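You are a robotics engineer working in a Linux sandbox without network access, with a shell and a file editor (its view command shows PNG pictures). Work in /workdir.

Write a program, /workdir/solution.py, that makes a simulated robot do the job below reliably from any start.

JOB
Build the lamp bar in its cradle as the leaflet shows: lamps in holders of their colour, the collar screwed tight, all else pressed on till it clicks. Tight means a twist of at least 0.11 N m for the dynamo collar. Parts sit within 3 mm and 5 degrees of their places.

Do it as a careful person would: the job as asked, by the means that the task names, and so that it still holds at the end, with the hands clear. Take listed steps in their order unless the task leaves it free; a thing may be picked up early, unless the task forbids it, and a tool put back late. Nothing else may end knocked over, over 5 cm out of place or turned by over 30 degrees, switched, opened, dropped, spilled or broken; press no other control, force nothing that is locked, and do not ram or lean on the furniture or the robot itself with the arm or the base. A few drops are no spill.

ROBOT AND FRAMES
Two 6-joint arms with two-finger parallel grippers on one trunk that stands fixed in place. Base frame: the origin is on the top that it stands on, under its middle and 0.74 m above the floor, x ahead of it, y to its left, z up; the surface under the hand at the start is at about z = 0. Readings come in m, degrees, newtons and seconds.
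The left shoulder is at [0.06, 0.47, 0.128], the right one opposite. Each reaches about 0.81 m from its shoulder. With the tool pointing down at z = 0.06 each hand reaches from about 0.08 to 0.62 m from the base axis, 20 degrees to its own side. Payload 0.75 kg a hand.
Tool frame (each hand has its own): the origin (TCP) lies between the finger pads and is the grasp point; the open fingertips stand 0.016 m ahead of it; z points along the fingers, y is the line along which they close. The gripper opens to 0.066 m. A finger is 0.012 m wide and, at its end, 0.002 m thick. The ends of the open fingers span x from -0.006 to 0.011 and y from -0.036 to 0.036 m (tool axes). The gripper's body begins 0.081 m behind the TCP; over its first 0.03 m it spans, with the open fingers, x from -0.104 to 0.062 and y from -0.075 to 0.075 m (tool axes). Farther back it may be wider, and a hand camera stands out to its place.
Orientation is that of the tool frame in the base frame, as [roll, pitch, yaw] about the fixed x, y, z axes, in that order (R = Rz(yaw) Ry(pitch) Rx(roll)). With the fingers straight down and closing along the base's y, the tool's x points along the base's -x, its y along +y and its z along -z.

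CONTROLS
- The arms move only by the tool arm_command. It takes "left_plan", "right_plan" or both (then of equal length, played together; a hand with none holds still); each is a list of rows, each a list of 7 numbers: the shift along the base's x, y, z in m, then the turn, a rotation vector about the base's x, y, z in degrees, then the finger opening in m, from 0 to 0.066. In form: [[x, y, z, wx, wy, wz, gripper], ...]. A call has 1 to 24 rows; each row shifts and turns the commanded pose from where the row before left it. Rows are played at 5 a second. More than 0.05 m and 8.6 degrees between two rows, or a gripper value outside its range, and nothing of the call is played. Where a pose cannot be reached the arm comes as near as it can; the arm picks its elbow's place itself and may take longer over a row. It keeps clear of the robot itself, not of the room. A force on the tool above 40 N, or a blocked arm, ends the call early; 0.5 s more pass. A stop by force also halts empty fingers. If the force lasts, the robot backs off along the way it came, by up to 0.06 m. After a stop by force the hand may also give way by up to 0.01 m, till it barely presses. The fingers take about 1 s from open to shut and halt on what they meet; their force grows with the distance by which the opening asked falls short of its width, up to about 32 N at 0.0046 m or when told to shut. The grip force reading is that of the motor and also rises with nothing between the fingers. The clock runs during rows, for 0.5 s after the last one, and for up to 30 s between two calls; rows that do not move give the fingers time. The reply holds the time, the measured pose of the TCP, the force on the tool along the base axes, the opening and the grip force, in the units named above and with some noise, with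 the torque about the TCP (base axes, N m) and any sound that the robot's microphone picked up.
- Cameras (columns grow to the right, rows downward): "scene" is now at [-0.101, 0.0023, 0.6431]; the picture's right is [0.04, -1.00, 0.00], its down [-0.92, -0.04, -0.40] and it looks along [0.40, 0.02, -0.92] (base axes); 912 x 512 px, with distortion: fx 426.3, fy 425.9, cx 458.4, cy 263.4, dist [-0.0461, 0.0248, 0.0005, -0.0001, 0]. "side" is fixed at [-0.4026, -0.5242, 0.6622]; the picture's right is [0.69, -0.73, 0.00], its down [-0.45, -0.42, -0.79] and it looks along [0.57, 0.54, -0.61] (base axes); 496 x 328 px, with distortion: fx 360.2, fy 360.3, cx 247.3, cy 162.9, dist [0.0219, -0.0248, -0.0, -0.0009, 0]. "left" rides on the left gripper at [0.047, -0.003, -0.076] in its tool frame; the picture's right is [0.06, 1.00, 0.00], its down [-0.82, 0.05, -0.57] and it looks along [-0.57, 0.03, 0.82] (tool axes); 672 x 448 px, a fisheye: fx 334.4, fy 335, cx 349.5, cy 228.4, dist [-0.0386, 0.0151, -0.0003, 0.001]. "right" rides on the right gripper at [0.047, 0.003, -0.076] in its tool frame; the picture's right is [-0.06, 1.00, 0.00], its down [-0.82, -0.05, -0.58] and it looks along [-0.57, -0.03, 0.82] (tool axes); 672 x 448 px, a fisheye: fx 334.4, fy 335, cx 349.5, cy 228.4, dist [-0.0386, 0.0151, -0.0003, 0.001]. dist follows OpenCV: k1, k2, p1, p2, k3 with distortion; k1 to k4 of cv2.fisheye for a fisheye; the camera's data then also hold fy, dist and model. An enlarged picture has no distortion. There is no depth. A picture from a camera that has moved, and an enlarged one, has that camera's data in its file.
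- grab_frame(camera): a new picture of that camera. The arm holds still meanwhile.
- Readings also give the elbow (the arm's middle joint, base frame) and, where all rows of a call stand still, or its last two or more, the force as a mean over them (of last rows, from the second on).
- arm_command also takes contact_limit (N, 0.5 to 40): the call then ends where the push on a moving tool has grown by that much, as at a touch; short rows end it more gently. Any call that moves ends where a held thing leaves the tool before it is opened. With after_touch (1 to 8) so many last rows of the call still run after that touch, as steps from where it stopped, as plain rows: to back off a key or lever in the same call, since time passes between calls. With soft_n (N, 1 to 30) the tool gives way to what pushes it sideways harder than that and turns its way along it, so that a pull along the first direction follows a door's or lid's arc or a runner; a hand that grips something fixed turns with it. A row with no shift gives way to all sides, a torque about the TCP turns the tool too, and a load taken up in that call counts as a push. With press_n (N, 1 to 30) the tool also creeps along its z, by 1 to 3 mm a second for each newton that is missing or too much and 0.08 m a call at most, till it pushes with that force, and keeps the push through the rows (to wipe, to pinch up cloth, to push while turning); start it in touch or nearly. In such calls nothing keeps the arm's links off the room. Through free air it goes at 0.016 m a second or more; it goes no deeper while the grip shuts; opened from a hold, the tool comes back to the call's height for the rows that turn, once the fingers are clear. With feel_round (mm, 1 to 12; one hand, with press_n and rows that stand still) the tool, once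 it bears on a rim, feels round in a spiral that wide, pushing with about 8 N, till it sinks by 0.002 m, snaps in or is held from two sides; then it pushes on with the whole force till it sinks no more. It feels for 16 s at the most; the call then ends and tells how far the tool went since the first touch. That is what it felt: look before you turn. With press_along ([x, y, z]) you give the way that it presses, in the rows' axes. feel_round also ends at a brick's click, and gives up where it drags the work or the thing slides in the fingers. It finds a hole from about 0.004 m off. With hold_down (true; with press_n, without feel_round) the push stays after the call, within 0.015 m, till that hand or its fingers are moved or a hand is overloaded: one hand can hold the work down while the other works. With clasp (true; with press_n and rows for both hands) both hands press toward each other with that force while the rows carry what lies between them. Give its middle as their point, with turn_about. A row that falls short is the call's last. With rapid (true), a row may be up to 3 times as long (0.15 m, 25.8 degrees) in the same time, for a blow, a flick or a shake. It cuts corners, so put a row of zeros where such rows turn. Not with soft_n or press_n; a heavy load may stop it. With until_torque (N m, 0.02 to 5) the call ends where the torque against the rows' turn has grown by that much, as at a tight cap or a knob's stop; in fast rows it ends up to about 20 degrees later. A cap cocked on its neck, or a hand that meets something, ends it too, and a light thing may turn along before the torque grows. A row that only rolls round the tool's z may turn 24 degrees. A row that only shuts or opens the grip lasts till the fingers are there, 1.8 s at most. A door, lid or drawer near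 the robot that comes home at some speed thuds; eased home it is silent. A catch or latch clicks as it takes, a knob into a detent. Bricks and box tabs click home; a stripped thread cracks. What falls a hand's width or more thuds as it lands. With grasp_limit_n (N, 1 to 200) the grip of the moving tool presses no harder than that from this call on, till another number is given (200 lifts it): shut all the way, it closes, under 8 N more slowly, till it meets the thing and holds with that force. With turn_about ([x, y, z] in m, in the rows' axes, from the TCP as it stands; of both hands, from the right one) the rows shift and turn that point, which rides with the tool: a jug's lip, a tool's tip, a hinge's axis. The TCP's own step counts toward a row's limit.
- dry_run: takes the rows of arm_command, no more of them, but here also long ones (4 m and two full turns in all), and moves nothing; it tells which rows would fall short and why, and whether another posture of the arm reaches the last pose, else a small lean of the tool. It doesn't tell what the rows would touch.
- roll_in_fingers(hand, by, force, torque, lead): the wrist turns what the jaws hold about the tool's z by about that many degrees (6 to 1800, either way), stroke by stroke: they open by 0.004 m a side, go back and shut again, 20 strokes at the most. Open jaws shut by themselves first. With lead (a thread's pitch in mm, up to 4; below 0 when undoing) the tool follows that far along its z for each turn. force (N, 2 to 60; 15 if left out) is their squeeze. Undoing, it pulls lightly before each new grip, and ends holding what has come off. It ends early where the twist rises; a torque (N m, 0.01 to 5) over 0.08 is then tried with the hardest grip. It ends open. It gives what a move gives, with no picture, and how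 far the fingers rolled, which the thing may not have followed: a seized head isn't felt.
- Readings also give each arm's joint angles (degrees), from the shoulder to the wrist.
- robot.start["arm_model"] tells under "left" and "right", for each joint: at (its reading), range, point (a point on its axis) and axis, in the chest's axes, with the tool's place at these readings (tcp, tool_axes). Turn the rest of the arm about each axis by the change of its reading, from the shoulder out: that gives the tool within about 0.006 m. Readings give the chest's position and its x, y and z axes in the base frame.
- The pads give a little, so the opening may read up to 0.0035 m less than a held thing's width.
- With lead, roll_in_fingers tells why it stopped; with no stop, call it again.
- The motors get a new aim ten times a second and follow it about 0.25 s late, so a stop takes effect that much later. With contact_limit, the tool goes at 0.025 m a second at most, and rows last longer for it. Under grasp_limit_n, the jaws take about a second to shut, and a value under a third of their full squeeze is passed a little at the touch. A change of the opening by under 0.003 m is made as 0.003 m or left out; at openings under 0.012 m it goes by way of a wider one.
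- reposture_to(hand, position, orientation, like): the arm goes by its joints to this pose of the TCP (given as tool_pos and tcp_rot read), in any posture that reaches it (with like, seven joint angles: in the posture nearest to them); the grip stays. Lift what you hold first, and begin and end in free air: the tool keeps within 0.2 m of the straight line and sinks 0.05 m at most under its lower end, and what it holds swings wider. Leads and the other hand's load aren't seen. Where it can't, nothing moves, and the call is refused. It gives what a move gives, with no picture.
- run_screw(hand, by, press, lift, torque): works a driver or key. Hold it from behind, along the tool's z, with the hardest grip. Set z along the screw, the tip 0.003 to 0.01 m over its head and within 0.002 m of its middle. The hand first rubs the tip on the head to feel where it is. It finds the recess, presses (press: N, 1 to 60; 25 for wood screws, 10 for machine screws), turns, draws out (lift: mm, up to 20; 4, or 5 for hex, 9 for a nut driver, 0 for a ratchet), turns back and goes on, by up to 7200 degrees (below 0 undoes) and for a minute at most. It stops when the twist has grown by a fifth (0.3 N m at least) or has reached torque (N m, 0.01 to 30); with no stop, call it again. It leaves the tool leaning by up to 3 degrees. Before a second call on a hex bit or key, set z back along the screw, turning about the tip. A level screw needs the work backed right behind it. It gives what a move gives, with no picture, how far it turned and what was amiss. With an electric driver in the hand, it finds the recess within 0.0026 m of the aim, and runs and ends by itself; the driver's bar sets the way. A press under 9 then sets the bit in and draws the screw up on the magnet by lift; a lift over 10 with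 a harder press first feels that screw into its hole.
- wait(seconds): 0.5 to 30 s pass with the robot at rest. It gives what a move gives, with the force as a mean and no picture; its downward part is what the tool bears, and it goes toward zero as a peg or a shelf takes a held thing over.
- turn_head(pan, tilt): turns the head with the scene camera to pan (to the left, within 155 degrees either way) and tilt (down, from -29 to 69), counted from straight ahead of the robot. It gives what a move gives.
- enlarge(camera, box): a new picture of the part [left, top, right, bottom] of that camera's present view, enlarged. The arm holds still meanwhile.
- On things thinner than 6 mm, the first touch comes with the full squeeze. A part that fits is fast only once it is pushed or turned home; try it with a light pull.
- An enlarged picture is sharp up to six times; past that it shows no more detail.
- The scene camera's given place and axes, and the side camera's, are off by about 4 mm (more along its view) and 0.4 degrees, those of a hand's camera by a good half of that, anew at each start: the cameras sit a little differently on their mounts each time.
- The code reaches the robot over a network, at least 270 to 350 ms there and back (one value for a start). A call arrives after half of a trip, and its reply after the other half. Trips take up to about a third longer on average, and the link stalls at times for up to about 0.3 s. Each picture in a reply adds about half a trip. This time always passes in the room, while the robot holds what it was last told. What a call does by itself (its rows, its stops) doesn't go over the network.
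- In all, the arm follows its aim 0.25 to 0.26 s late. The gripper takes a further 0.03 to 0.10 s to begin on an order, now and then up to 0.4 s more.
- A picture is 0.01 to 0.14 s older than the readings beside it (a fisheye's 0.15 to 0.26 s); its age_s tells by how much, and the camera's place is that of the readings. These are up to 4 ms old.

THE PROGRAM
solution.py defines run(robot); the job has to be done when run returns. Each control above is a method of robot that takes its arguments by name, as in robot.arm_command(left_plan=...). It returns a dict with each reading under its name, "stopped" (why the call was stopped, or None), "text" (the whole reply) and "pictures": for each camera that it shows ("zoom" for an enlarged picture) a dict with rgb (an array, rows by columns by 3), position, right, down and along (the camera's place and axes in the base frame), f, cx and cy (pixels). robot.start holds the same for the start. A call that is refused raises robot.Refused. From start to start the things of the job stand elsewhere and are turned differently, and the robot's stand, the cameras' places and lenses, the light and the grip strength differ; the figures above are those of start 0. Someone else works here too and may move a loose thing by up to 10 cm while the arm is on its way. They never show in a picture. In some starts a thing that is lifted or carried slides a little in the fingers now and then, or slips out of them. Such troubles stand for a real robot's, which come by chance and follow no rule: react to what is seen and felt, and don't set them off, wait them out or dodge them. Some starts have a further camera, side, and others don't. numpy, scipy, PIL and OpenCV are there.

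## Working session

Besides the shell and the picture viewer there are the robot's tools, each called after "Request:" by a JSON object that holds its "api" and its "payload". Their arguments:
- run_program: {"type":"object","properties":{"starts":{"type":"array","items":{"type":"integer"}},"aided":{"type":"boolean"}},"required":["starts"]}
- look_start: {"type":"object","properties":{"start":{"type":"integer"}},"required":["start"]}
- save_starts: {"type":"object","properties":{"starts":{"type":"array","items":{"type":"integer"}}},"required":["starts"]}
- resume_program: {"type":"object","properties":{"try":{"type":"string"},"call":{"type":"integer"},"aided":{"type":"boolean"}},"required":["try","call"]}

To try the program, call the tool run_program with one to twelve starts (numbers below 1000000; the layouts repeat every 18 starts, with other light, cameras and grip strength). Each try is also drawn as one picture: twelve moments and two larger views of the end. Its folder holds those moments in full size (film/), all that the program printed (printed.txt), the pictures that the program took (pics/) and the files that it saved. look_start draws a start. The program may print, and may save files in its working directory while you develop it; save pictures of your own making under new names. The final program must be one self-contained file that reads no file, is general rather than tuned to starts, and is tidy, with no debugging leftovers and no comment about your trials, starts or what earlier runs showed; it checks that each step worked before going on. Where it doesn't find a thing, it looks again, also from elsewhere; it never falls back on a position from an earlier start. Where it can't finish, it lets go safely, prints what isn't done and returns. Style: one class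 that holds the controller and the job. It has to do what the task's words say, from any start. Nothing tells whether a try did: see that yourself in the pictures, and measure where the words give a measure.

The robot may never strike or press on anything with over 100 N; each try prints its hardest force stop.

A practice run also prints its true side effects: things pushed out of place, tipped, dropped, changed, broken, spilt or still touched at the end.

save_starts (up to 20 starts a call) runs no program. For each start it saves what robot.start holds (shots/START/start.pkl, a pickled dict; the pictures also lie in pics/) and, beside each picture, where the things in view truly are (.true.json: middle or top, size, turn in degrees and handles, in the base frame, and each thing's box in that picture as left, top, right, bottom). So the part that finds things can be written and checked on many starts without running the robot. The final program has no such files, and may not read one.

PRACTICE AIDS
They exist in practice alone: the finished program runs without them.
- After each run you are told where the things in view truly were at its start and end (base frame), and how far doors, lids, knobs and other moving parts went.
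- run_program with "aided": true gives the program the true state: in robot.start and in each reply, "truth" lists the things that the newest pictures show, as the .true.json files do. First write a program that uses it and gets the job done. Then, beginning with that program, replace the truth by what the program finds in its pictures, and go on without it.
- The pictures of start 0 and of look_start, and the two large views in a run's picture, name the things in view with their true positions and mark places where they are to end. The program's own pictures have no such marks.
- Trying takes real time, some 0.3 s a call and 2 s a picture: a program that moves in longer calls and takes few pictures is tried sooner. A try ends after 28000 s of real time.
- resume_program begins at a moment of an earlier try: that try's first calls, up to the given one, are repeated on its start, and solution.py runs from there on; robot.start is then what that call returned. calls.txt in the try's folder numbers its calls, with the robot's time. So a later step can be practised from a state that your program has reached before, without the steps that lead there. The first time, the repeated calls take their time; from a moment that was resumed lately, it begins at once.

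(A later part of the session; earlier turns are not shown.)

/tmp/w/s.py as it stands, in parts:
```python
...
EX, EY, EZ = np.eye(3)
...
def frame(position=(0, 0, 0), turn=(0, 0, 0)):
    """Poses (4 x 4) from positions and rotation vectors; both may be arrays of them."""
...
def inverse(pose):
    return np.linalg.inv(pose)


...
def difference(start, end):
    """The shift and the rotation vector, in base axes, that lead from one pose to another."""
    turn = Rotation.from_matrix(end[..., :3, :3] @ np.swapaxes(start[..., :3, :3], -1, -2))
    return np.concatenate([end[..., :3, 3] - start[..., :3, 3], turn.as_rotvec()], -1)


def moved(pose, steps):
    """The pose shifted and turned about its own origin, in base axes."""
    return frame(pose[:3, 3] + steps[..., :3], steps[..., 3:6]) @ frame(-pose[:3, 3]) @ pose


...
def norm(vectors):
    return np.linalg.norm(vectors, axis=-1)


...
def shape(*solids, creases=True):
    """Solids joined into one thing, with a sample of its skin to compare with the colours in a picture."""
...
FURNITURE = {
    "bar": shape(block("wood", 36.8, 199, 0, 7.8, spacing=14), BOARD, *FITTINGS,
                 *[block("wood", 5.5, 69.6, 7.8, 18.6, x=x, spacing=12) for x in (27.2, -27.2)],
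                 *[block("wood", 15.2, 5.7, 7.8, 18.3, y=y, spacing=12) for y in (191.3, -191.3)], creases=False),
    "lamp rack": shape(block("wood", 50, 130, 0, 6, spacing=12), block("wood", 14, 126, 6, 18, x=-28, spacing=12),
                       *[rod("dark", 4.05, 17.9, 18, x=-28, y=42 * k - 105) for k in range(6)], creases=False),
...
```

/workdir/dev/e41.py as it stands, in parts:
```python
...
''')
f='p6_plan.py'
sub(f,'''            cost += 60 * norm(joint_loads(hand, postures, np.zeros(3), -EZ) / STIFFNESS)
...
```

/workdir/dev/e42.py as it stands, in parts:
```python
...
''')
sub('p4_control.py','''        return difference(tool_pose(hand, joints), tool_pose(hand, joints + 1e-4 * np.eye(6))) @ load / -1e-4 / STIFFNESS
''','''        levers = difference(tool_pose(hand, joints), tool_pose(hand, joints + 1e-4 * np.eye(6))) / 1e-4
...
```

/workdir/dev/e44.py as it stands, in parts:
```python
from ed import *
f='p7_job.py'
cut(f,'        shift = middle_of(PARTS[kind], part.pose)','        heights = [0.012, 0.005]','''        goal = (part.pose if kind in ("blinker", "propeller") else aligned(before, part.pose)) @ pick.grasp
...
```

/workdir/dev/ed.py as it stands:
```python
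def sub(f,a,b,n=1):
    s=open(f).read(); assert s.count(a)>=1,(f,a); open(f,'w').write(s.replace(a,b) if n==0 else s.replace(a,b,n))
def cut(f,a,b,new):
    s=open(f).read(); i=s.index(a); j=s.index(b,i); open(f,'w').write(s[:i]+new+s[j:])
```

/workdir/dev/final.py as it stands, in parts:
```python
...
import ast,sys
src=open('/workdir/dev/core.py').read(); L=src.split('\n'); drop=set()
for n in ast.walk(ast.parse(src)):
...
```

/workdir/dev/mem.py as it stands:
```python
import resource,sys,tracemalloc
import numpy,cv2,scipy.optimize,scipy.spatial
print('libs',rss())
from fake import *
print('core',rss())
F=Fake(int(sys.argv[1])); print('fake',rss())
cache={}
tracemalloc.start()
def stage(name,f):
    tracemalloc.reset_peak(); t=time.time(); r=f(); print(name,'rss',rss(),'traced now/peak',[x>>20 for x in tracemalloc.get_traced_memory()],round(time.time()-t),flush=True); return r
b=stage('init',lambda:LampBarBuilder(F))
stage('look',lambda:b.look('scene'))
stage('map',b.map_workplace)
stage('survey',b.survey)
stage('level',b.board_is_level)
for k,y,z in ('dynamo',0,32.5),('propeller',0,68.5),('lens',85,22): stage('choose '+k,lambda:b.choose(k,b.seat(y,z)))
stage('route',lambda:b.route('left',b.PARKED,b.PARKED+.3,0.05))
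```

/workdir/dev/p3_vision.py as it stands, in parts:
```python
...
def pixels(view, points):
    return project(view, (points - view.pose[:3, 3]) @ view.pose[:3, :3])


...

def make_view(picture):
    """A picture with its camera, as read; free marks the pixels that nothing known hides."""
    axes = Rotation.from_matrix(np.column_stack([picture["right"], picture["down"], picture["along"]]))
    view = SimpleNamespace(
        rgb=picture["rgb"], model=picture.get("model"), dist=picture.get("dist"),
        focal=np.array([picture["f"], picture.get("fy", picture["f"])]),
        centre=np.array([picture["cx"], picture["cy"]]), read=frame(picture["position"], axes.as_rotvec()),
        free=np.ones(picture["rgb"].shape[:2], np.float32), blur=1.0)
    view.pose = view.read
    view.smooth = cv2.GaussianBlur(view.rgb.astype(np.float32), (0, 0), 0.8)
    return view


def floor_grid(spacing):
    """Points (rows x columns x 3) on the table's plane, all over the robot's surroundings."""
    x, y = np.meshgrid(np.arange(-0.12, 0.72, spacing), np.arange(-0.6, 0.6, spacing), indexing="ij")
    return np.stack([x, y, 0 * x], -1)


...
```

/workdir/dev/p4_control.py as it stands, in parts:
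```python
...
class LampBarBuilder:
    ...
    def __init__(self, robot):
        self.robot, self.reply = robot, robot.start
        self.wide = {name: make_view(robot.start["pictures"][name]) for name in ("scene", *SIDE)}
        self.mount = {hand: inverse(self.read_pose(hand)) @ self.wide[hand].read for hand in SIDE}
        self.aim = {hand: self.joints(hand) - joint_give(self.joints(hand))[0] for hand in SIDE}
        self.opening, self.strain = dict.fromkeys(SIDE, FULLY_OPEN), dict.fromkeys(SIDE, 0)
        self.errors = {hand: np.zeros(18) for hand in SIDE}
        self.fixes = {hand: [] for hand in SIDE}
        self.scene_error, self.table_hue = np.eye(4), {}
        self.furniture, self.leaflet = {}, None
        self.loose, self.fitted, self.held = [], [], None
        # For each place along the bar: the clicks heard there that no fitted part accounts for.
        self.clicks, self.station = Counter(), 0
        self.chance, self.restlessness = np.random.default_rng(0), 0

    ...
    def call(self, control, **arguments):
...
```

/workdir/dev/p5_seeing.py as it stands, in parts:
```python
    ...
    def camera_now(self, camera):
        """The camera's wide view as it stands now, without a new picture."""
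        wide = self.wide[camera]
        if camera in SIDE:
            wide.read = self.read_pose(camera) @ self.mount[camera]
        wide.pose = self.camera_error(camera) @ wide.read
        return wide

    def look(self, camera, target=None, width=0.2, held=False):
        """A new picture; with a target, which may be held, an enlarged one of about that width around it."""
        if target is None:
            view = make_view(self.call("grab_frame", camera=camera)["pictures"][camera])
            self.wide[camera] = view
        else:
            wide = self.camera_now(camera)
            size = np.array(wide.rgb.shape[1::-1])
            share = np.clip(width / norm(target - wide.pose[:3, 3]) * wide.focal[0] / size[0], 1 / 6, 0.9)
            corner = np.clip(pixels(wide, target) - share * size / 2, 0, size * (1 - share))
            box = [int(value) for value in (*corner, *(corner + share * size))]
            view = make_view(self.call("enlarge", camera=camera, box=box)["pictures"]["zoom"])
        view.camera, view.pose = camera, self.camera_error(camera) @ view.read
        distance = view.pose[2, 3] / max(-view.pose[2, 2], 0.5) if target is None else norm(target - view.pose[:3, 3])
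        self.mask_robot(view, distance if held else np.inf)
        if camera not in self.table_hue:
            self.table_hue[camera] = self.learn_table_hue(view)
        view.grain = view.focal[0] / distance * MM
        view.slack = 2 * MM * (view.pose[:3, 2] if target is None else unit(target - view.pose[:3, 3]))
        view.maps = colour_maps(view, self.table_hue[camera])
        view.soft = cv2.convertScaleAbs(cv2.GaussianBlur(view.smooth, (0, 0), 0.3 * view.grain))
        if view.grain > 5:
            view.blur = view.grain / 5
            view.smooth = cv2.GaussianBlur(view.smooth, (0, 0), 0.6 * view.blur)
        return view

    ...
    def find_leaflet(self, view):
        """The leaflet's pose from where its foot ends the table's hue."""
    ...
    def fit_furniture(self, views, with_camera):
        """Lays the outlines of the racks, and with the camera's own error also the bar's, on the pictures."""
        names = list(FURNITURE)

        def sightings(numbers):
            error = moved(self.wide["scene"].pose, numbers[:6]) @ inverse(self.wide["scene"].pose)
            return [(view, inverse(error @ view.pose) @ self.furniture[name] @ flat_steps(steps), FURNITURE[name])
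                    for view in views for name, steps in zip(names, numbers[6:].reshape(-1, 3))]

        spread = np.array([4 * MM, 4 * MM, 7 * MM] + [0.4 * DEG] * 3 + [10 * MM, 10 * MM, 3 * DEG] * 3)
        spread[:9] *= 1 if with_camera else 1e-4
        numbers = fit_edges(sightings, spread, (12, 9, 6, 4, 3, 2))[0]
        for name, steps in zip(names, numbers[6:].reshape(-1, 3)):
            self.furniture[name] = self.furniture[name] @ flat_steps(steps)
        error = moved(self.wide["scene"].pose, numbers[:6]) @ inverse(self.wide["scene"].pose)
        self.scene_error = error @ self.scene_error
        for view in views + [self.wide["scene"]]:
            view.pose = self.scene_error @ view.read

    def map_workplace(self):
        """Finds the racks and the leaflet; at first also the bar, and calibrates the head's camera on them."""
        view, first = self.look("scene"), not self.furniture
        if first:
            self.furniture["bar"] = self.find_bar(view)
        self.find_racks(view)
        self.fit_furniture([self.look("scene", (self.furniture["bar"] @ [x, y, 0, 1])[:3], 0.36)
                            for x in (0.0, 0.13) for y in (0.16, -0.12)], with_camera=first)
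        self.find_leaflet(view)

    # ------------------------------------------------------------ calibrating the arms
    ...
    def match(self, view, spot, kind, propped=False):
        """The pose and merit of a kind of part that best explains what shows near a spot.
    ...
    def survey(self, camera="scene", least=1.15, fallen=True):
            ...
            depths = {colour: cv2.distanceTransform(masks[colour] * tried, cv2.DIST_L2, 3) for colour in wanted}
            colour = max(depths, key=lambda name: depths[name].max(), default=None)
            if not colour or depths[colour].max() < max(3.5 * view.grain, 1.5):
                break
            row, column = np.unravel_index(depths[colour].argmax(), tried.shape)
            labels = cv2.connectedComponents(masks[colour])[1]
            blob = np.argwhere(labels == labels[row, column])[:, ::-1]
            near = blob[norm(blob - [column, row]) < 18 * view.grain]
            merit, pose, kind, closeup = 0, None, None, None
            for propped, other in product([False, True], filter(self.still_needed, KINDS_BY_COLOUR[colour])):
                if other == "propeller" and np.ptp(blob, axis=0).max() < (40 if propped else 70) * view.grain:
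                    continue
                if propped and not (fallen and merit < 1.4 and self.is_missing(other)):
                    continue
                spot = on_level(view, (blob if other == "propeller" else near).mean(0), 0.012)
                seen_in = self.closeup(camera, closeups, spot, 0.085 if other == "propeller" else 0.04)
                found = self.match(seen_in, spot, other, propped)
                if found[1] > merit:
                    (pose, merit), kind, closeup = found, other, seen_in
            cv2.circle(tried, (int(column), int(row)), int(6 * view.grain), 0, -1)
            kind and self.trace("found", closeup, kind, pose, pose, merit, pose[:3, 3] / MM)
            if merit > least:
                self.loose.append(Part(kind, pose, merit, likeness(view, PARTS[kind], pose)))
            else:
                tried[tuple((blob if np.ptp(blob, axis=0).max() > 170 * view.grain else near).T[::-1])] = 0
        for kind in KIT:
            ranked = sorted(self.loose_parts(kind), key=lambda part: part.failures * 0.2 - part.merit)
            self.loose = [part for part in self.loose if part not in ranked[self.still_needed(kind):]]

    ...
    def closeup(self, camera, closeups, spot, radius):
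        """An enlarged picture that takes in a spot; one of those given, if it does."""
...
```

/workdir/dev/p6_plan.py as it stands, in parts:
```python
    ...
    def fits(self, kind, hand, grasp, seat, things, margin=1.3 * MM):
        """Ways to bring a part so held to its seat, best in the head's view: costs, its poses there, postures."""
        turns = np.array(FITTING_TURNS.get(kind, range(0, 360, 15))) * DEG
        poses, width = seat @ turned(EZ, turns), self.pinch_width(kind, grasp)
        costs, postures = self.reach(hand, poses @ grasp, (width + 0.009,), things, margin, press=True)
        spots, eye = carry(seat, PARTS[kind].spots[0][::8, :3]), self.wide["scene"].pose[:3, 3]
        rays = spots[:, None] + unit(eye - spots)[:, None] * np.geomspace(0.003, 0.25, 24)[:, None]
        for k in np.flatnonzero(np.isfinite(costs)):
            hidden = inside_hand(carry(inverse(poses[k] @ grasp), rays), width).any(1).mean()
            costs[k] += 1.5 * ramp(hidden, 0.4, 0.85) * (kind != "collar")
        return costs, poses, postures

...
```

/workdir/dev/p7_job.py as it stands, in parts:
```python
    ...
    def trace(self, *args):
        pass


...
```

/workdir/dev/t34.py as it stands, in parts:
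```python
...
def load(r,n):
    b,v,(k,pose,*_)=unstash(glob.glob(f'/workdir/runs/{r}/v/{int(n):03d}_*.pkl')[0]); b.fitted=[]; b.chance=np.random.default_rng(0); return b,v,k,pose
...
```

```bash
cd /workdir/dev; export OMP_NUM_THREADS=1; python - <<'E'
import sys; sys.path.insert(0,'/workdir/dev')
from ed import *
cut('p3_vision.py','def make_view(','def floor_grid','''def camera_of(picture):
    """The camera that took a picture: its lens, the picture's size, and its pose as read."""
    axes = Rotation.from_matrix(np.column_stack([picture["right"], picture["down"], picture["along"]]))
    pose = frame(picture["position"], axes.as_rotvec())
    return SimpleNamespace(model=picture.get("model"), dist=picture.get("dist"), read=pose, pose=pose,
                           focal=np.array([picture["f"], picture.get("fy", picture["f"])]),
                           centre=np.array([picture["cx"], picture["cy"]]), size=np.array(picture["rgb"].shape[1::-1]))


def make_view(picture):
    """A picture with its camera; free marks the pixels that nothing known hides."""
    rgb = picture["rgb"]
    return SimpleNamespace(**vars(camera_of(picture)), rgb=rgb, free=np.ones(rgb.shape[:2], np.float32), blur=1.0,
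                           smooth=cv2.GaussianBlur(rgb.astype(np.float32), (0, 0), 0.8))


''')
sub('p4_control.py','self.wide = {name: make_view(robot','self.wide = {name: camera_of(robot')
cut('p5_seeing.py','''        if target is None:
            view = make_view''','        view.camera, view.pose =','''        if target is None:
            picture = self.call("grab_frame", camera=camera)["pictures"][camera]
            self.wide[camera] = camera_of(picture)
        else:
            wide = self.camera_now(camera)
            share = np.clip(width / norm(target - wide.pose[:3, 3]) * wide.focal[0] / wide.size[0], 1 / 6, 0.9)
            corner = np.clip(pixels(wide, target) - share * wide.size / 2, 0, wide.size * (1 - share))
            box = [int(value) for value in (*corner, *(corner + share * wide.size))]
            picture = self.call("enlarge", camera=camera, box=box)["pictures"]["zoom"]
        view = make_view(picture)
''')
sub('p5_seeing.py','''"""The camera's wide view as it stands now, without a new picture."""''','''"""The camera, with its wide view, as it stands now."""''')
sub('p5_seeing.py','''        names = list(FURNITURE)

        def sightings(numbers):
            error = moved(self.wide["scene"].pose, numbers[:6]) @ inverse(self.wide["scene"].pose)
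''','''        names, camera = list(FURNITURE), self.camera_now("scene").pose

        def sightings(numbers):
            error = moved(camera, numbers[:6]) @ inverse(camera)
''')
sub('p5_seeing.py','''        error = moved(self.wide["scene"].pose, numbers[:6]) @ inverse(self.wide["scene"].pose)
        self.scene_error = error @ self.scene_error
        for view in views + [self.wide["scene"]]:
            view.pose = self.scene_error @ view.read
''','''        self.scene_error = moved(camera, numbers[:6]) @ inverse(camera) @ self.scene_error
''')
sub('p5_seeing.py','''with_camera=first)
        self.find_leaflet(view)''','''with_camera=first)
        view.pose = self.camera_now("scene").pose
        self.find_leaflet(view)''')
sub('p6_plan.py','self.wide["scene"].pose[:3, 3]','self.camera_now("scene").pose[:3, 3]')
sub('p7_job.py','self.wide["scene"].pose[:3, 3]','self.camera_now("scene").pose[:3, 3]')
sub('p5_seeing.py','''            merit, pose, kind, closeup = 0, None, None, None
''','''            merit, pose, kind = 0, None, None
''')
sub('p5_seeing.py','''                seen_in = self.closeup(camera, closeups, spot, 0.085 if other == "propeller" else 0.04)
                found = self.match(seen_in, spot, other, propped)
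                if found[1] > merit:
                    (pose, merit), kind, closeup = found, other, seen_in
''','''                radius = 0.085 if other == "propeller" else 0.04
                found = self.match(self.closeup(camera, closeups, spot, radius), spot, other, propped)
                if found[1] > merit:
                    (pose, merit), kind = found, other
''')
sub('p5_seeing.py','''kind and self.trace("found", closeup, kind,''','''kind and self.trace("found", self.closeup(camera, closeups, pose[:3, 3] * [1, 1, 0] + 0.012 * EZ, 0), kind,''')
E
sh build.sh; python final.py /tmp/w/s.py; python mem.py 2 >/dev/null; python mem.py; cp lay2.pkl /tmp/w/lay2_old.pkl;  (timeout 400 python t6.py 0 1 2 3 4 5 > /tmp/w/a.txt 2>&1 &) ; timeout 400 python t6.py 9 11 13 14 15 17 > /tmp/w/b.txt 2>&1; sleep 8; grep -h "count" /tmp/w/a.txt /tmp/w/b.txt; grep -c Traceback /tmp/w/a.txt /tmp/w/b.txt; python - <<'E'
from fake import *
a,b=[pickle.load(open(f,'rb')) for f in ('/tmp/w/lay2_old.pkl','lay2.pkl')]
for k in a[0]: print(k,np.round(difference(a[0][k],b[0][k])*1000,2))
print(np.round(difference(a[1],b[1])*1000,2))
E
```

```text
core (100, 100)
init rss (101, 101) traced now/peak [0, 0] 0
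map rss (204, 236) traced now/peak [1, 114] 2
survey rss (217, 247) traced now/peak [1, 113] 22
level rss (219, 247) traced now/peak [1, 63] 1
choose rss (219, 247) traced now/peak [2, 24] 18
/workdir/dev/t6.py:13: RuntimeWarning: invalid value encountered in arccos
0 count {} pics 19 t 38 shift [ 3.7 -2.6  0. ] minmerit 1.34
1 count {} pics 23 t 50 shift [ 2.4  3.9 -0. ] minmerit 1.32
2 count {} pics 21 t 27 shift [3.  1.3 0. ] minmerit 1.37
3 count {} pics 20 t 36 shift [-1.9 -1.8 -0. ] minmerit 1.3
4 count {} pics 19 t 37 shift [-1.  4.  0.] minmerit 1.37
5 count {} pics 20 t 42 shift [ 2.4 -4.6  0. ] minmerit 1.37
9 count {} pics 18 t 40 shift [-1.4 -0.1 -0. ] minmerit 1.24
11 count {} pics 14 t 38 shift [-1.1  5.1 -0. ] minmerit 1.24
13 count {} pics 20 t 33 shift [ 3.7 -2.3 -0. ] minmerit 1.35
14 count {} pics 19 t 44 shift [ 1.2 -3.1  0. ] minmerit 1.32
15 count {} pics 20 t 46 shift [-0.5 -1.9 -0. ] minmerit 1.26
17 count {} pics 20 t 39 shift [ 0.9 -3.1 -0. ] minmerit 1.37
/tmp/w/a.txt:0
/tmp/w/b.txt:0
bar [0. 0. 0. 0. 0. 0.]
lamp rack [0. 0. 0. 0. 0. 0.]
plug rack [0. 0. 0. 0. 0. 0.]
[-0.05  0.4   0.    0.   -0.   -3.6 ]
```

Request:
{"api": "run_program", "payload": {"starts": [122,123,124,125,126,127,128,129,130,131,132,133], "aided": false}}

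```text
start 122: the program ran to its end; ended at 1555 s after 735 calls; force stops 0; side effects: none; picture: runs/048_start122/film.png
truly, at the start (base frame, m): dynamo middle [0.328, 0.012, 0.012], turned 163.0 degrees; dynamo collar middle [0.154, -0.154, 0.021], turned -147.0 degrees; blinker block middle [0.434, -0.289, 0.007], turned 113.0 degrees; red lamp middle [0.247, 0.378, 0.007], turned -68.0 degrees; green lamp middle [0.239, 0.28, 0.007], turned 80.0 degrees; yellow lamp middle [0.473, 0.074, 0.007], turned -122.0 degrees; yellow lamp middle [0.457, 0.415, 0.007], turned 151.0 degrees; green lamp middle [0.535, 0.306, 0.007], turned 26.0 degrees; red lamp middle [0.446, 0.364, 0.007], turned -114.0 degrees; lamp lens middle [0.48, 0.262, 0.012], turned 7.0 degrees; lamp lens middle [0.495, 0.154, 0.013], turned 164.0 degrees; lamp lens middle [0.184, 0.21, 0.012], turned 17.0 degrees; lamp lens middle [0.433, 0.122, 0.018], turned -165.0 degrees; lamp lens middle [0.323, 0.226, 0.015], turned 5.0 degrees; lamp lens middle [0.476, 0.009, 0.012], turned 74.0 degrees; propeller middle [0.198, -0.322, 0.008], turned -40.0 degrees
truly, at the end (base frame, m): dynamo middle [0.27, 0.036, 0.06], turned -90.0 degrees; dynamo collar middle [0.27, 0.036, 0.045], turned -162.0 degrees; blinker block middle [0.27, -0.014, 0.031], turned 90.0 degrees; red lamp middle [0.27, 0.201, 0.034], turned 79.0 degrees; green lamp middle [0.27, 0.161, 0.034], turned 92.0 degrees; yellow lamp middle [0.27, -0.049, 0.034], turned -61.0 degrees; yellow lamp middle [0.27, 0.121, 0.034], turned 89.0 degrees; green lamp middle [0.271, -0.089, 0.034], turned -89.0 degrees; red lamp middle [0.271, -0.128, 0.034], turned -137.0 degrees; lamp lens middle [0.27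, 0.201, 0.039], turned 137.0 degrees; lamp lens middle [0.271, -0.129, 0.039], turned -30.0 degrees; lamp lens middle [0.27, 0.121, 0.039], turned 103.0 degrees; lamp lens middle [0.27, 0.161, 0.039], turned -2.0 degrees; lamp lens middle [0.271, -0.089, 0.039], turned -90.0 degrees; lamp lens middle [0.27, -0.049, 0.039], turned -106.0 degrees; propeller middle [0.255, 0.039, 0.076], turned -90.0 degrees
blinker: the blinker is not where it was
The lamp bar is built.

start 123: the program ran to its end; ended at 1502 s after 729 calls; force stops 0; side effects: none; picture: runs/048_start123/film.png
truly, at the start (base frame, m): dynamo middle [0.142, -0.258, 0.012], turned 89.0 degrees; dynamo collar middle [0.352, -0.256, 0.025], turned 23.0 degrees; blinker block middle [0.194, -0.355, 0.007], turned -168.0 degrees; red lamp middle [0.325, 0.34, 0.007], turned 146.0 degrees; green lamp middle [0.543, 0.245, 0.007], turned -159.0 degrees; yellow lamp middle [0.424, -0.132, 0.007], turned -102.0 degrees; yellow lamp middle [0.277, -0.012, 0.007], turned -81.0 degrees; green lamp middle [0.352, 0.169, 0.013], turned -89.0 degrees; red lamp middle [0.248, 0.233, 0.007], turned -102.0 degrees; lamp lens middle [0.406, -0.035, 0.012], turned 42.0 degrees; lamp lens middle [0.263, 0.318, 0.012], turned 124.0 degrees; lamp lens middle [0.431, 0.139, 0.012], turned -107.0 degrees; lamp lens middle [0.416, -0.274, 0.012], turned -80.0 degrees; lamp lens middle [0.393, 0.253, 0.018], turned -18.0 degrees; lamp lens middle [0.424, 0.042, 0.013], turned 0.0 degrees; propeller middle [0.221, -0.4, 0.008], turned 24.0 degrees
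truly, at the end (base frame, m): dynamo middle [0.22, -0.013, 0.06], turned 90.0 degrees; dynamo collar middle [0.22, -0.013, 0.045], turned 8.0 degrees; blinker block middle [0.221, -0.063, 0.031], turned -91.0 degrees; red lamp middle [0.221, -0.178, 0.034], turned -74.0 degrees; green lamp middle [0.221, -0.138, 0.034], turned -103.0 degrees; yellow lamp middle [0.22, 0.071, 0.034], turned -154.0 degrees; yellow lamp middle [0.221, -0.098, 0.034], turned -121.0 degrees; green lamp middle [0.22, 0.112, 0.034], turned 149.0 degrees; red lamp middle [0.22, 0.152, 0.034], turned 107.0 degrees; lamp lens middle [0.221, -0.138, 0.039], turned -105.0 degrees; lamp lens middle [0.22, 0.152, 0.039], turned 0.0 degrees; lamp lens middle [0.22, 0.072, 0.039], turned -1.0 degrees; lamp lens middle [0.221, -0.098, 0.039], turned -105.0 degrees; lamp lens middle [0.221, -0.178, 0.039], turned -122.0 degrees; lamp lens middle [0.22, 0.112, 0.039], turned -176.0 degrees; propeller middle [0.227, -0.028, 0.076], turned 30.0 degrees
dynamo: stopped in row 8 (right hand): the held thing left the tool; the commanded pose is now the measured one
The lamp bar is built.

start 124: the program ran to its end; ended at 1647 s after 809 calls; force stops 0; side effects: none; picture: runs/048_start124/film.png
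truly, at the start (base frame, m): dynamo middle [0.334, -0.34, 0.012], turned -35.0 degrees; dynamo collar middle [0.424, -0.147, 0.021], turned -162.0 degrees; blinker block middle [0.397, -0.198, 0.007], turned 92.0 degrees; red lamp middle [0.267, 0.071, 0.007], turned 2.0 degrees; green lamp middle [0.157, 0.301, 0.007], turned 176.0 degrees; yellow lamp middle [0.503, 0.304, 0.007], turned -159.0 degrees; yellow lamp middle [0.269, 0.163, 0.007], turned 71.0 degrees; green lamp middle [0.423, -0.096, 0.007], turned 16.0 degrees; red lamp middle [0.247, 0.228, 0.007], turned -71.0 degrees; lamp lens middle [0.402, 0.299, 0.012], turned 89.0 degrees; lamp lens middle [0.39, 0.13, 0.018], turned 43.0 degrees; lamp lens middle [0.278, 0.126, 0.012], turned -91.0 degrees; lamp lens middle [0.256, 0.379, 0.012], turned 28.0 degrees; lamp lens middle [0.343, 0.37, 0.012], turned -146.0 degrees; lamp lens middle [0.273, 0.014, 0.012], turned -163.0 degrees; propeller middle [0.08, -0.181, 0.008], turned -155.0 degrees
truly, at the end (base frame, m): dynamo middle [0.22, -0.014, 0.06], turned -91.0 degrees; dynamo collar middle [0.22, -0.014, 0.045], turned -117.0 degrees; blinker block middle [0.22, -0.064, 0.031], turned -90.0 degrees; red lamp middle [0.221, -0.178, 0.034], turned 14.0 degrees; green lamp middle [0.22, 0.111, 0.034], turned 124.0 degrees; yellow lamp middle [0.221, -0.098, 0.034], turned -45.0 degrees; yellow lamp middle [0.22, 0.071, 0.034], turned 89.0 degrees; green lamp middle [0.221, -0.138, 0.034], turned 166.0 degrees; red lamp middle [0.221, 0.151, 0.034], turned 98.0 degrees; lamp lens middle [0.22, 0.071, 0.039], turned 104.0 degrees; lamp lens middle [0.22, -0.139, 0.039], turned -105.0 degrees; lamp lens middle [0.22, -0.179, 0.039], turned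 -121.0 degrees; lamp lens middle [0.22, 0.111, 0.039], turned 106.0 degrees; lamp lens middle [0.22, 0.151, 0.039], turned 120.0 degrees; lamp lens middle [0.22, -0.099, 0.039], turned 44.0 degrees; propeller middle [0.205, -0.011, 0.076], turned -90.0 degrees
The lamp bar is built.

start 125: the program ran to its end; ended at 1528 s after 714 calls; force stops 0; side effects: none; picture: runs/048_start125/film.png
truly, at the start (base frame, m): dynamo middle [0.327, 0.06, 0.012], turned 72.0 degrees; dynamo collar middle [0.415, -0.219, 0.021], turned -177.0 degrees; blinker block middle [0.153, -0.241, 0.007], turned -144.0 degrees; red lamp middle [0.308, 0.269, 0.013], turned -177.0 degrees; green lamp middle [0.18, 0.384, 0.007], turned -80.0 degrees; yellow lamp middle [0.241, 0.303, 0.008], turned 113.0 degrees; yellow lamp middle [0.234, 0.071, 0.007], turned -87.0 degrees; green lamp middle [0.36, 0.395, 0.007], turned -32.0 degrees; red lamp middle [0.382, 0.082, 0.007], turned -6.0 degrees; lamp lens middle [0.309, 0.187, 0.018], turned -105.0 degrees; lamp lens middle [0.175, 0.278, 0.012], turned 34.0 degrees; lamp lens middle [0.375, 0.2, 0.012], turned -28.0 degrees; lamp lens middle [0.394, 0.288, 0.012], turned -125.0 degrees; lamp lens middle [0.181, 0.334, 0.012], turned 21.0 degrees; lamp lens middle [0.23, 0.194, 0.012], turned -140.0 degrees; propeller middle [0.223, -0.325, 0.008], turned -41.0 degrees
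truly, at the end (base frame, m): dynamo middle [0.17, 0.036, 0.06], turned -89.0 degrees; dynamo collar middle [0.17, 0.036, 0.045], turned -95.0 degrees; blinker block middle [0.17, -0.014, 0.031], turned -90.0 degrees; red lamp middle [0.17, 0.201, 0.034], turned 90.0 degrees; green lamp middle [0.171, 0.161, 0.034], turned 120.0 degrees; yellow lamp middle [0.17, 0.121, 0.034], turned -179.0 degrees; yellow lamp middle [0.171, -0.049, 0.034], turned -89.0 degrees; green lamp middle [0.17, -0.089, 0.034], turned 107.0 degrees; red lamp middle [0.171, -0.128, 0.034], turned -92.0 degrees; lamp lens middle [0.17, -0.129, 0.039], turned -105.0 degrees; lamp lens middle [0.17, 0.161, 0.039], turned 105.0 degrees; lamp lens middle [0.17, -0.049, 0.039], turned -105.0 degrees; lamp lens middle [0.171, 0.201, 0.039], turned 72.0 degrees; lamp lens middle [0.17, 0.121, 0.039], turned 105.0 degrees; lamp lens middle [0.17, -0.089, 0.039], turned -92.0 degrees; propeller middle [0.155, 0.039, 0.076], turned -91.0 degrees
green lamp: the green lamp is not where it was
lens: the arm does not get there
The lamp bar is built.

start 126: the program ran to its end; ended at 1574 s after 691 calls; force stops 0; side effects: none; picture: runs/048_start126/film.png
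truly, at the start (base frame, m): dynamo middle [0.286, -0.333, 0.012], turned -116.0 degrees; dynamo collar middle [0.322, -0.232, 0.021], turned 105.0 degrees; blinker block middle [0.218, -0.125, 0.012], turned 50.0 degrees; red lamp middle [0.377, -0.019, 0.007], turned -158.0 degrees; green lamp middle [0.383, 0.028, 0.007], turned -51.0 degrees; yellow lamp middle [0.305, 0.321, 0.013], turned 18.0 degrees; yellow lamp middle [0.38, 0.22, 0.007], turned 155.0 degrees; green lamp middle [0.319, 0.383, 0.007], turned -101.0 degrees; red lamp middle [0.24, 0.114, 0.007], turned -145.0 degrees; lamp lens middle [0.378, 0.094, 0.012], turned -107.0 degrees; lamp lens middle [0.145, 0.266, 0.012], turned 90.0 degrees; lamp lens middle [0.239, 0.441, 0.012], turned -38.0 degrees; lamp lens middle [0.256, 0.374, 0.012], turned -89.0 degrees; lamp lens middle [0.368, 0.436, 0.012], turned -124.0 degrees; lamp lens middle [0.23, 0.203, 0.012], turned 125.0 degrees; propeller middle [0.046, -0.3, 0.008], turned -71.0 degrees
truly, at the end (base frame, m): dynamo middle [0.17, 0.036, 0.06], turned -90.0 degrees; dynamo collar middle [0.17, 0.036, 0.045], turned 142.0 degrees; blinker block middle [0.17, -0.014, 0.031], turned -90.0 degrees; red lamp middle [0.17, 0.201, 0.034], turned -15.0 degrees; green lamp middle [0.17, -0.089, 0.034], turned -91.0 degrees; yellow lamp middle [0.17, -0.049, 0.034], turned -91.0 degrees; yellow lamp middle [0.17, 0.121, 0.034], turned 122.0 degrees; green lamp middle [0.17, 0.161, 0.034], turned 117.0 degrees; red lamp middle [0.17, -0.129, 0.034], turned -135.0 degrees; lamp lens middle [0.17, 0.161, 0.039], turned 90.0 degrees; lamp lens middle [0.17, -0.129, 0.039], turned -106.0 degrees; lamp lens middle [0.17, 0.201, 0.039], turned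 91.0 degrees; lamp lens middle [0.17, 0.121, 0.039], turned 106.0 degrees; lamp lens middle [0.17, -0.049, 0.039], turned -104.0 degrees; lamp lens middle [0.17, -0.089, 0.039], turned -115.0 degrees; propeller middle [0.18, 0.048, 0.076], turned 150.0 degrees
cap: the cap is not where it was
The lamp bar is built.

start 127: the program ran to its end; ended at 1361 s after 624 calls; force stops 0; side effects: none; picture: runs/048_start127/film.png
truly, at the start (base frame, m): dynamo middle [0.305, -0.232, 0.012], turned -177.0 degrees; dynamo collar middle [0.503, -0.215, 0.021], turned -159.0 degrees; blinker block middle [0.365, -0.398, 0.007], turned -11.0 degrees; red lamp middle [0.35, 0.367, 0.007], turned 80.0 degrees; green lamp middle [0.336, 0.118, 0.007], turned -111.0 degrees; yellow lamp middle [0.31, 0.305, 0.007], turned -173.0 degrees; yellow lamp middle [0.463, 0.016, 0.007], turned 68.0 degrees; green lamp middle [0.498, 0.165, 0.007], turned 53.0 degrees; red lamp middle [0.255, 0.278, 0.007], turned 153.0 degrees; lamp lens middle [0.341, 0.178, 0.013], turned -171.0 degrees; lamp lens middle [0.46, 0.434, 0.012], turned 120.0 degrees; lamp lens middle [0.432, 0.134, 0.018], turned -65.0 degrees; lamp lens middle [0.471, -0.128, 0.012], turned 30.0 degrees; lamp lens middle [0.225, 0.408, 0.012], turned -82.0 degrees; lamp lens middle [0.479, -0.041, 0.012], turned -107.0 degrees; propeller middle [0.291, -0.37, 0.008], turned 151.0 degrees
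truly, at the end (base frame, m): dynamo middle [0.27, 0.036, 0.06], turned -89.0 degrees; dynamo collar middle [0.27, 0.036, 0.045], turned -82.0 degrees; blinker block middle [0.27, -0.014, 0.031], turned 89.0 degrees; red lamp middle [0.27, 0.202, 0.034], turned 123.0 degrees; green lamp middle [0.27, 0.161, 0.034], turned 103.0 degrees; yellow lamp middle [0.27, 0.121, 0.034], turned 126.0 degrees; yellow lamp middle [0.27, -0.048, 0.034], turned -105.0 degrees; green lamp middle [0.27, -0.088, 0.034], turned -44.0 degrees; red lamp middle [0.27, -0.129, 0.034], turned -61.0 degrees; lamp lens middle [0.27, 0.121, 0.039], turned 113.0 degrees; lamp lens middle [0.27, 0.201, 0.039], turned 119.0 degrees; lamp lens middle [0.27, -0.129, 0.039], turned -121.0 degrees; lamp lens middle [0.27, -0.089, 0.039], turned -90.0 degrees; lamp lens middle [0.27, 0.161, 0.039], turned 105.0 degrees; lamp lens middle [0.27, -0.049, 0.039], turned -90.0 degrees; propeller middle [0.28, 0.049, 0.076], turned 150.0 degrees
The lamp bar is built.

start 128: the program ran to its end; ended at 1542 s after 754 calls; force stops 0; side effects: none; picture: runs/048_start128/film.png
truly, at the start (base frame, m): dynamo middle [0.294, -0.191, 0.012], turned -38.0 degrees; dynamo collar middle [0.471, -0.228, 0.021], turned 57.0 degrees; blinker block middle [0.313, -0.261, 0.007], turned 104.0 degrees; red lamp middle [0.488, 0.235, 0.007], turned -144.0 degrees; green lamp middle [0.227, 0.278, 0.007], turned -72.0 degrees; yellow lamp middle [0.475, 0.085, 0.007], turned -16.0 degrees; yellow lamp middle [0.204, 0.058, 0.007], turned -60.0 degrees; green lamp middle [0.451, 0.411, 0.007], turned -108.0 degrees; red lamp middle [0.373, 0.362, 0.007], turned 76.0 degrees; lamp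 lens middle [0.217, 0.351, 0.012], turned 91.0 degrees; lamp lens middle [0.199, 0.185, 0.012], turned -53.0 degrees; lamp lens middle [0.409, 0.279, 0.018], turned 142.0 degrees; lamp lens middle [0.535, 0.299, 0.012], turned -110.0 degrees; lamp lens middle [0.328, 0.114, 0.012], turned 173.0 degrees; lamp lens middle [0.465, -0.009, 0.012], turned 73.0 degrees; propeller middle [0.296, -0.342, 0.008], turned 17.0 degrees
truly, at the end (base frame, m): dynamo middle [0.27, 0.036, 0.06], turned 90.0 degrees; dynamo collar middle [0.27, 0.037, 0.045], turned 96.0 degrees; blinker block middle [0.27, -0.013, 0.031], turned 90.0 degrees; red lamp middle [0.271, -0.128, 0.034], turned -96.0 degrees; green lamp middle [0.271, -0.088, 0.034], turned -152.0 degrees; yellow lamp middle [0.271, -0.048, 0.034], turned -166.0 degrees; yellow lamp middle [0.27, 0.122, 0.034], turned 90.0 degrees; green lamp middle [0.27, 0.162, 0.034], turned 121.0 degrees; red lamp middle [0.27, 0.202, 0.034], turned 100.0 degrees; lamp lens middle [0.27, 0.122, 0.039], turned -179.0 degrees; lamp lens middle [0.271, -0.088, 0.039], turned -90.0 degrees; lamp lens middle [0.27, 0.202, 0.039], turned 118.0 degrees; lamp lens middle [0.271, -0.128, 0.039], turned -120.0 degrees; lamp lens middle [0.271, -0.048, 0.039], turned -106.0 degrees; lamp lens middle [0.27, 0.162, 0.039], turned 122.0 degrees; propeller middle [0.255, 0.039, 0.076], turned -90.0 degrees
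green lamp: the green lamp is not where it was
lens: stopped in row 16 (left hand): the held thing left the tool; the commanded pose is now the measured one
The lamp bar is built.

start 129: the program ran to its end; ended at 1807 s after 888 calls; force stops 0; side effects: none; picture: runs/048_start129/film.png
truly, at the start (base frame, m): dynamo middle [0.166, -0.176, 0.012], turned -5.0 degrees; dynamo collar middle [0.354, -0.111, 0.027], turned 144.0 degrees; blinker block middle [0.442, -0.216, 0.007], turned 25.0 degrees; red lamp middle [0.419, 0.297, 0.013], turned -65.0 degrees; green lamp middle [0.475, 0.362, 0.007], turned -104.0 degrees; yellow lamp middle [0.199, -0.033, 0.007], turned 27.0 degrees; yellow lamp middle [0.207, 0.293, 0.007], turned 162.0 degrees; green lamp middle [0.479, 0.166, 0.007], turned -76.0 degrees; red lamp middle [0.271, 0.319, 0.007], turned -121.0 degrees; lamp lens middle [0.331, 0.147, 0.012], turned -18.0 degrees; lamp lens middle [0.223, 0.387, 0.012], turned 14.0 degrees; lamp lens middle [0.332, 0.293, 0.012], turned -180.0 degrees; lamp lens middle [0.506, 0.275, 0.012], turned 21.0 degrees; lamp lens middle [0.396, 0.043, 0.013], turned -83.0 degrees; lamp lens middle [0.47, 0.0, 0.012], turned 41.0 degrees; propeller middle [0.227, -0.314, 0.008], turned -87.0 degrees
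truly, at the end (base frame, m): dynamo middle [0.27, 0.036, 0.06], turned -90.0 degrees; dynamo collar middle [0.27, 0.036, 0.045], turned 155.0 degrees; blinker block middle [0.27, -0.014, 0.031], turned 89.0 degrees; red lamp middle [0.27, -0.129, 0.034], turned 153.0 degrees; green lamp middle [0.27, 0.161, 0.034], turned 106.0 degrees; yellow lamp middle [0.27, -0.049, 0.034], turned -135.0 degrees; yellow lamp middle [0.27, 0.121, 0.034], turned 105.0 degrees; green lamp middle [0.271, -0.089, 0.034], turned -105.0 degrees; red lamp middle [0.27, 0.201, 0.034], turned 107.0 degrees; lamp lens middle [0.27, 0.201, 0.039], turned 104.0 degrees; lamp lens middle [0.27, 0.161, 0.039], turned 106.0 degrees; lamp lens middle [0.27, 0.121, 0.039], turned 105.0 degrees; lamp lens middle [0.27, -0.089, 0.039], turned -105.0 degrees; lamp lens middle [0.27, -0.129, 0.039], turned 148.0 degrees; lamp lens middle [0.27, -0.049, 0.039], turned -105.0 degrees; propeller middle [0.255, 0.038, 0.076], turned -90.0 degrees
dynamo: the dynamo is not where it was
The lamp bar is built.

start 130: the program ran to its end; ended at 1636 s after 798 calls; force stops 0; side effects: none; picture: runs/048_start130/film.png
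truly, at the start (base frame, m): dynamo middle [0.228, -0.049, 0.012], turned -159.0 degrees; dynamo collar middle [0.341, -0.136, 0.021], turned -62.0 degrees; blinker block middle [0.222, -0.381, 0.007], turned 121.0 degrees; red lamp middle [0.358, -0.068, 0.007], turned 15.0 degrees; green lamp middle [0.4, 0.321, 0.007], turned -59.0 degrees; yellow lamp middle [0.235, 0.138, 0.007], turned -47.0 degrees; yellow lamp middle [0.369, 0.184, 0.007], turned -131.0 degrees; green lamp middle [0.138, 0.282, 0.007], turned -79.0 degrees; red lamp middle [0.383, 0.114, 0.007], turned -5.0 degrees; lamp lens middle [0.348, 0.244, 0.018], turned 12.0 degrees; lamp lens middle [0.074, 0.161, 0.012], turned 118.0 degrees; lamp lens middle [0.431, 0.377, 0.012], turned 150.0 degrees; lamp lens middle [0.307, 0.057, 0.015], turned -137.0 degrees; lamp lens middle [0.224, 0.189, 0.012], turned 75.0 degrees; lamp lens middle [0.353, -0.228, 0.012], turned -174.0 degrees; propeller middle [0.226, -0.344, 0.008], turned -82.0 degrees
truly, at the end (base frame, m): dynamo middle [0.17, 0.036, 0.06], turned 90.0 degrees; dynamo collar middle [0.17, 0.036, 0.045], turned -44.0 degrees; blinker block middle [0.17, -0.014, 0.031], turned -90.0 degrees; red lamp middle [0.171, -0.129, 0.034], turned -117.0 degrees; green lamp middle [0.171, -0.089, 0.034], turned -36.0 degrees; yellow lamp middle [0.17, 0.121, 0.034], turned -28.0 degrees; yellow lamp middle [0.17, -0.049, 0.034], turned 30.0 degrees; green lamp middle [0.17, 0.161, 0.034], turned 107.0 degrees; red lamp middle [0.17, 0.201, 0.034], turned 64.0 degrees; lamp lens middle [0.17, 0.161, 0.039], turned 106.0 degrees; lamp lens middle [0.17, 0.121, 0.039], turned 105.0 degrees; lamp lens middle [0.17, 0.201, 0.039], turned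 134.0 degrees; lamp lens middle [0.171, -0.089, 0.039], turned -30.0 degrees; lamp lens middle [0.171, -0.129, 0.039], turned -105.0 degrees; lamp lens middle [0.171, -0.049, 0.039], turned -105.0 degrees; propeller middle [0.155, 0.038, 0.076], turned -90.0 degrees
dynamo: the dynamo cannot be fitted as it is held
dynamo: the dynamo cannot be fitted as it is held
dynamo: the dynamo cannot be fitted as it is held
green lamp: the green lamp is not where it was
The lamp bar is built.

start 131: the program ran to its end; ended at 1549 s after 769 calls; force stops 0; side effects: none; picture: runs/048_start131/film.png
truly, at the start (base frame, m): dynamo middle [0.37, 0.06, 0.012], turned 73.0 degrees; dynamo collar middle [0.438, -0.164, 0.024], turned 157.0 degrees; blinker block middle [0.335, -0.113, 0.009], turned 89.0 degrees; red lamp middle [0.348, 0.355, 0.007], turned 29.0 degrees; green lamp middle [0.326, 0.112, 0.007], turned 121.0 degrees; yellow lamp middle [0.482, 0.103, 0.007], turned -54.0 degrees; yellow lamp middle [0.4, 0.119, 0.013], turned -32.0 degrees; green lamp middle [0.563, 0.303, 0.007], turned 20.0 degrees; red lamp middle [0.292, 0.359, 0.007], turned 9.0 degrees; lamp lens middle [0.191, -0.032, 0.012], turned -138.0 degrees; lamp lens middle [0.208, 0.156, 0.012], turned 98.0 degrees; lamp lens middle [0.473, 0.363, 0.012], turned -18.0 degrees; lamp lens middle [0.468, 0.033, 0.012], turned -115.0 degrees; lamp lens middle [0.476, 0.167, 0.012], turned -96.0 degrees; lamp lens middle [0.324, 0.196, 0.012], turned 87.0 degrees; propeller middle [0.25, -0.358, 0.008], turned -100.0 degrees
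truly, at the end (base frame, m): dynamo middle [0.27, 0.036, 0.06], turned 90.0 degrees; dynamo collar middle [0.27, 0.036, 0.045], turned -148.0 degrees; blinker block middle [0.27, -0.014, 0.031], turned 91.0 degrees; red lamp middle [0.271, -0.128, 0.034], turned -150.0 degrees; green lamp middle [0.271, -0.088, 0.034], turned -120.0 degrees; yellow lamp middle [0.27, 0.121, 0.034], turned 92.0 degrees; yellow lamp middle [0.27, -0.049, 0.034], turned -111.0 degrees; green lamp middle [0.27, 0.161, 0.034], turned 60.0 degrees; red lamp middle [0.27, 0.201, 0.034], turned 102.0 degrees; lamp lens middle [0.27, 0.201, 0.039], turned 135.0 degrees; lamp lens middle [0.27, 0.161, 0.039], turned 90.0 degrees; lamp lens middle [0.27, 0.121, 0.039], turned 165.0 degrees; lamp lens middle [0.27, -0.049, 0.039], turned -91.0 degrees; lamp lens middle [0.271, -0.089, 0.039], turned -92.0 degrees; lamp lens middle [0.271, -0.129, 0.039], turned -150.0 degrees; propeller middle [0.28, 0.049, 0.076], turned 150.0 degrees
The lamp bar is built.

start 132: the program ran to its end; ended at 1619 s after 718 calls; force stops 0; side effects: none; picture: runs/048_start132/film.png
truly, at the start (base frame, m): dynamo middle [0.297, -0.121, 0.012], turned -91.0 degrees; dynamo collar middle [0.315, -0.043, 0.021], turned -93.0 degrees; blinker block middle [0.19, -0.257, 0.007], turned 90.0 degrees; red lamp middle [0.335, 0.024, 0.007], turned -162.0 degrees; green lamp middle [0.205, 0.357, 0.007], turned 167.0 degrees; yellow lamp middle [0.328, 0.153, 0.007], turned -135.0 degrees; yellow lamp middle [0.116, 0.331, 0.007], turned -15.0 degrees; green lamp middle [0.322, 0.326, 0.007], turned -166.0 degrees; red lamp middle [0.104, 0.224, 0.007], turned 126.0 degrees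; lamp lens middle [0.165, 0.236, 0.012], turned 164.0 degrees; lamp lens middle [0.029, 0.309, 0.012], turned -59.0 degrees; lamp lens middle [0.168, 0.198, 0.013], turned 140.0 degrees; lamp lens middle [0.174, 0.111, 0.012], turned 140.0 degrees; lamp lens middle [0.418, 0.283, 0.012], turned -61.0 degrees; lamp lens middle [0.285, 0.255, 0.018], turned -76.0 degrees; propeller middle [0.308, -0.344, 0.008], turned -113.0 degrees
truly, at the end (base frame, m): dynamo middle [0.12, -0.014, 0.06], turned 90.0 degrees; dynamo collar middle [0.12, -0.014, 0.045], turned -80.0 degrees; blinker block middle [0.12, -0.064, 0.031], turned -91.0 degrees; red lamp middle [0.119, 0.151, 0.035], turned 105.0 degrees; green lamp middle [0.12, 0.111, 0.034], turned 75.0 degrees; yellow lamp middle [0.12, -0.099, 0.034], turned -89.0 degrees; yellow lamp middle [0.12, 0.071, 0.034], turned 75.0 degrees; green lamp middle [0.12, -0.139, 0.034], turned 33.0 degrees; red lamp middle [0.12, -0.179, 0.034], turned -88.0 degrees; lamp lens middle [0.12, 0.111, 0.039], turned 89.0 degrees; lamp lens middle [0.12, 0.151, 0.039], turned 102.0 degrees; lamp lens middle [0.12, 0.071, 0.039], turned 109.0 degrees; lamp lens middle [0.12, -0.099, 0.039], turned -104.0 degrees; lamp lens middle [0.12, -0.139, 0.039], turned -114.0 degrees; lamp lens middle [0.12, -0.179, 0.039], turned -121.0 degrees; propeller middle [0.126, -0.029, 0.076], turned 30.0 degrees
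green lamp: the green lamp is not where it was
The lamp bar is built.

start 133: the program ran to its end; ended at 1451 s after 698 calls; force stops 0; side effects: none; picture: runs/048_start133/film.png
truly, at the start (base frame, m): dynamo middle [0.461, -0.148, 0.012], turned 136.0 degrees; dynamo collar middle [0.303, -0.226, 0.021], turned 2.0 degrees; blinker block middle [0.4, -0.218, 0.007], turned 53.0 degrees; red lamp middle [0.436, 0.295, 0.013], turned 137.0 degrees; green lamp middle [0.406, 0.238, 0.013], turned 152.0 degrees; yellow lamp middle [0.186, -0.213, 0.007], turned -14.0 degrees; yellow lamp middle [0.323, 0.121, 0.007], turned -41.0 degrees; green lamp middle [0.463, -0.003, 0.007], turned -152.0 degrees; red lamp middle [0.476, 0.184, 0.007], turned 109.0 degrees; lamp lens middle [0.321, 0.088, 0.012], turned -84.0 degrees; lamp lens middle [0.298, 0.327, 0.012], turned -17.0 degrees; lamp lens middle [0.321, 0.265, 0.012], turned 110.0 degrees; lamp lens middle [0.332, 0.393, 0.012], turned -114.0 degrees; lamp lens middle [0.507, 0.251, 0.013], turned 179.0 degrees; lamp lens middle [0.483, 0.364, 0.012], turned -162.0 degrees; propeller middle [0.221, -0.377, 0.008], turned 45.0 degrees
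truly, at the end (base frame, m): dynamo middle [0.27, 0.036, 0.06], turned -90.0 degrees; dynamo collar middle [0.27, 0.036, 0.045], turned 13.0 degrees; blinker block middle [0.27, -0.014, 0.031], turned 90.0 degrees; red lamp middle [0.27, 0.201, 0.034], turned 108.0 degrees; green lamp middle [0.27, 0.161, 0.034], turned 102.0 degrees; yellow lamp middle [0.27, 0.121, 0.034], turned 95.0 degrees; yellow lamp middle [0.27, -0.048, 0.034], turned 13.0 degrees; green lamp middle [0.27, -0.089, 0.034], turned -104.0 degrees; red lamp middle [0.27, -0.129, 0.034], turned -151.0 degrees; lamp lens middle [0.27, -0.129, 0.039], turned -90.0 degrees; lamp lens middle [0.27, 0.161, 0.039], turned 105.0 degrees; lamp lens middle [0.27, 0.121, 0.039], turned 106.0 degrees; lamp lens middle [0.27, 0.201, 0.039], turned 120.0 degrees; lamp lens middle [0.27, -0.089, 0.039], turned 179.0 degrees; lamp lens middle [0.27, -0.049, 0.039], turned -74.0 degrees; propeller middle [0.276, 0.022, 0.076], turned 30.0 degrees
collar: the collar is not where it was
The lamp bar is built.
```

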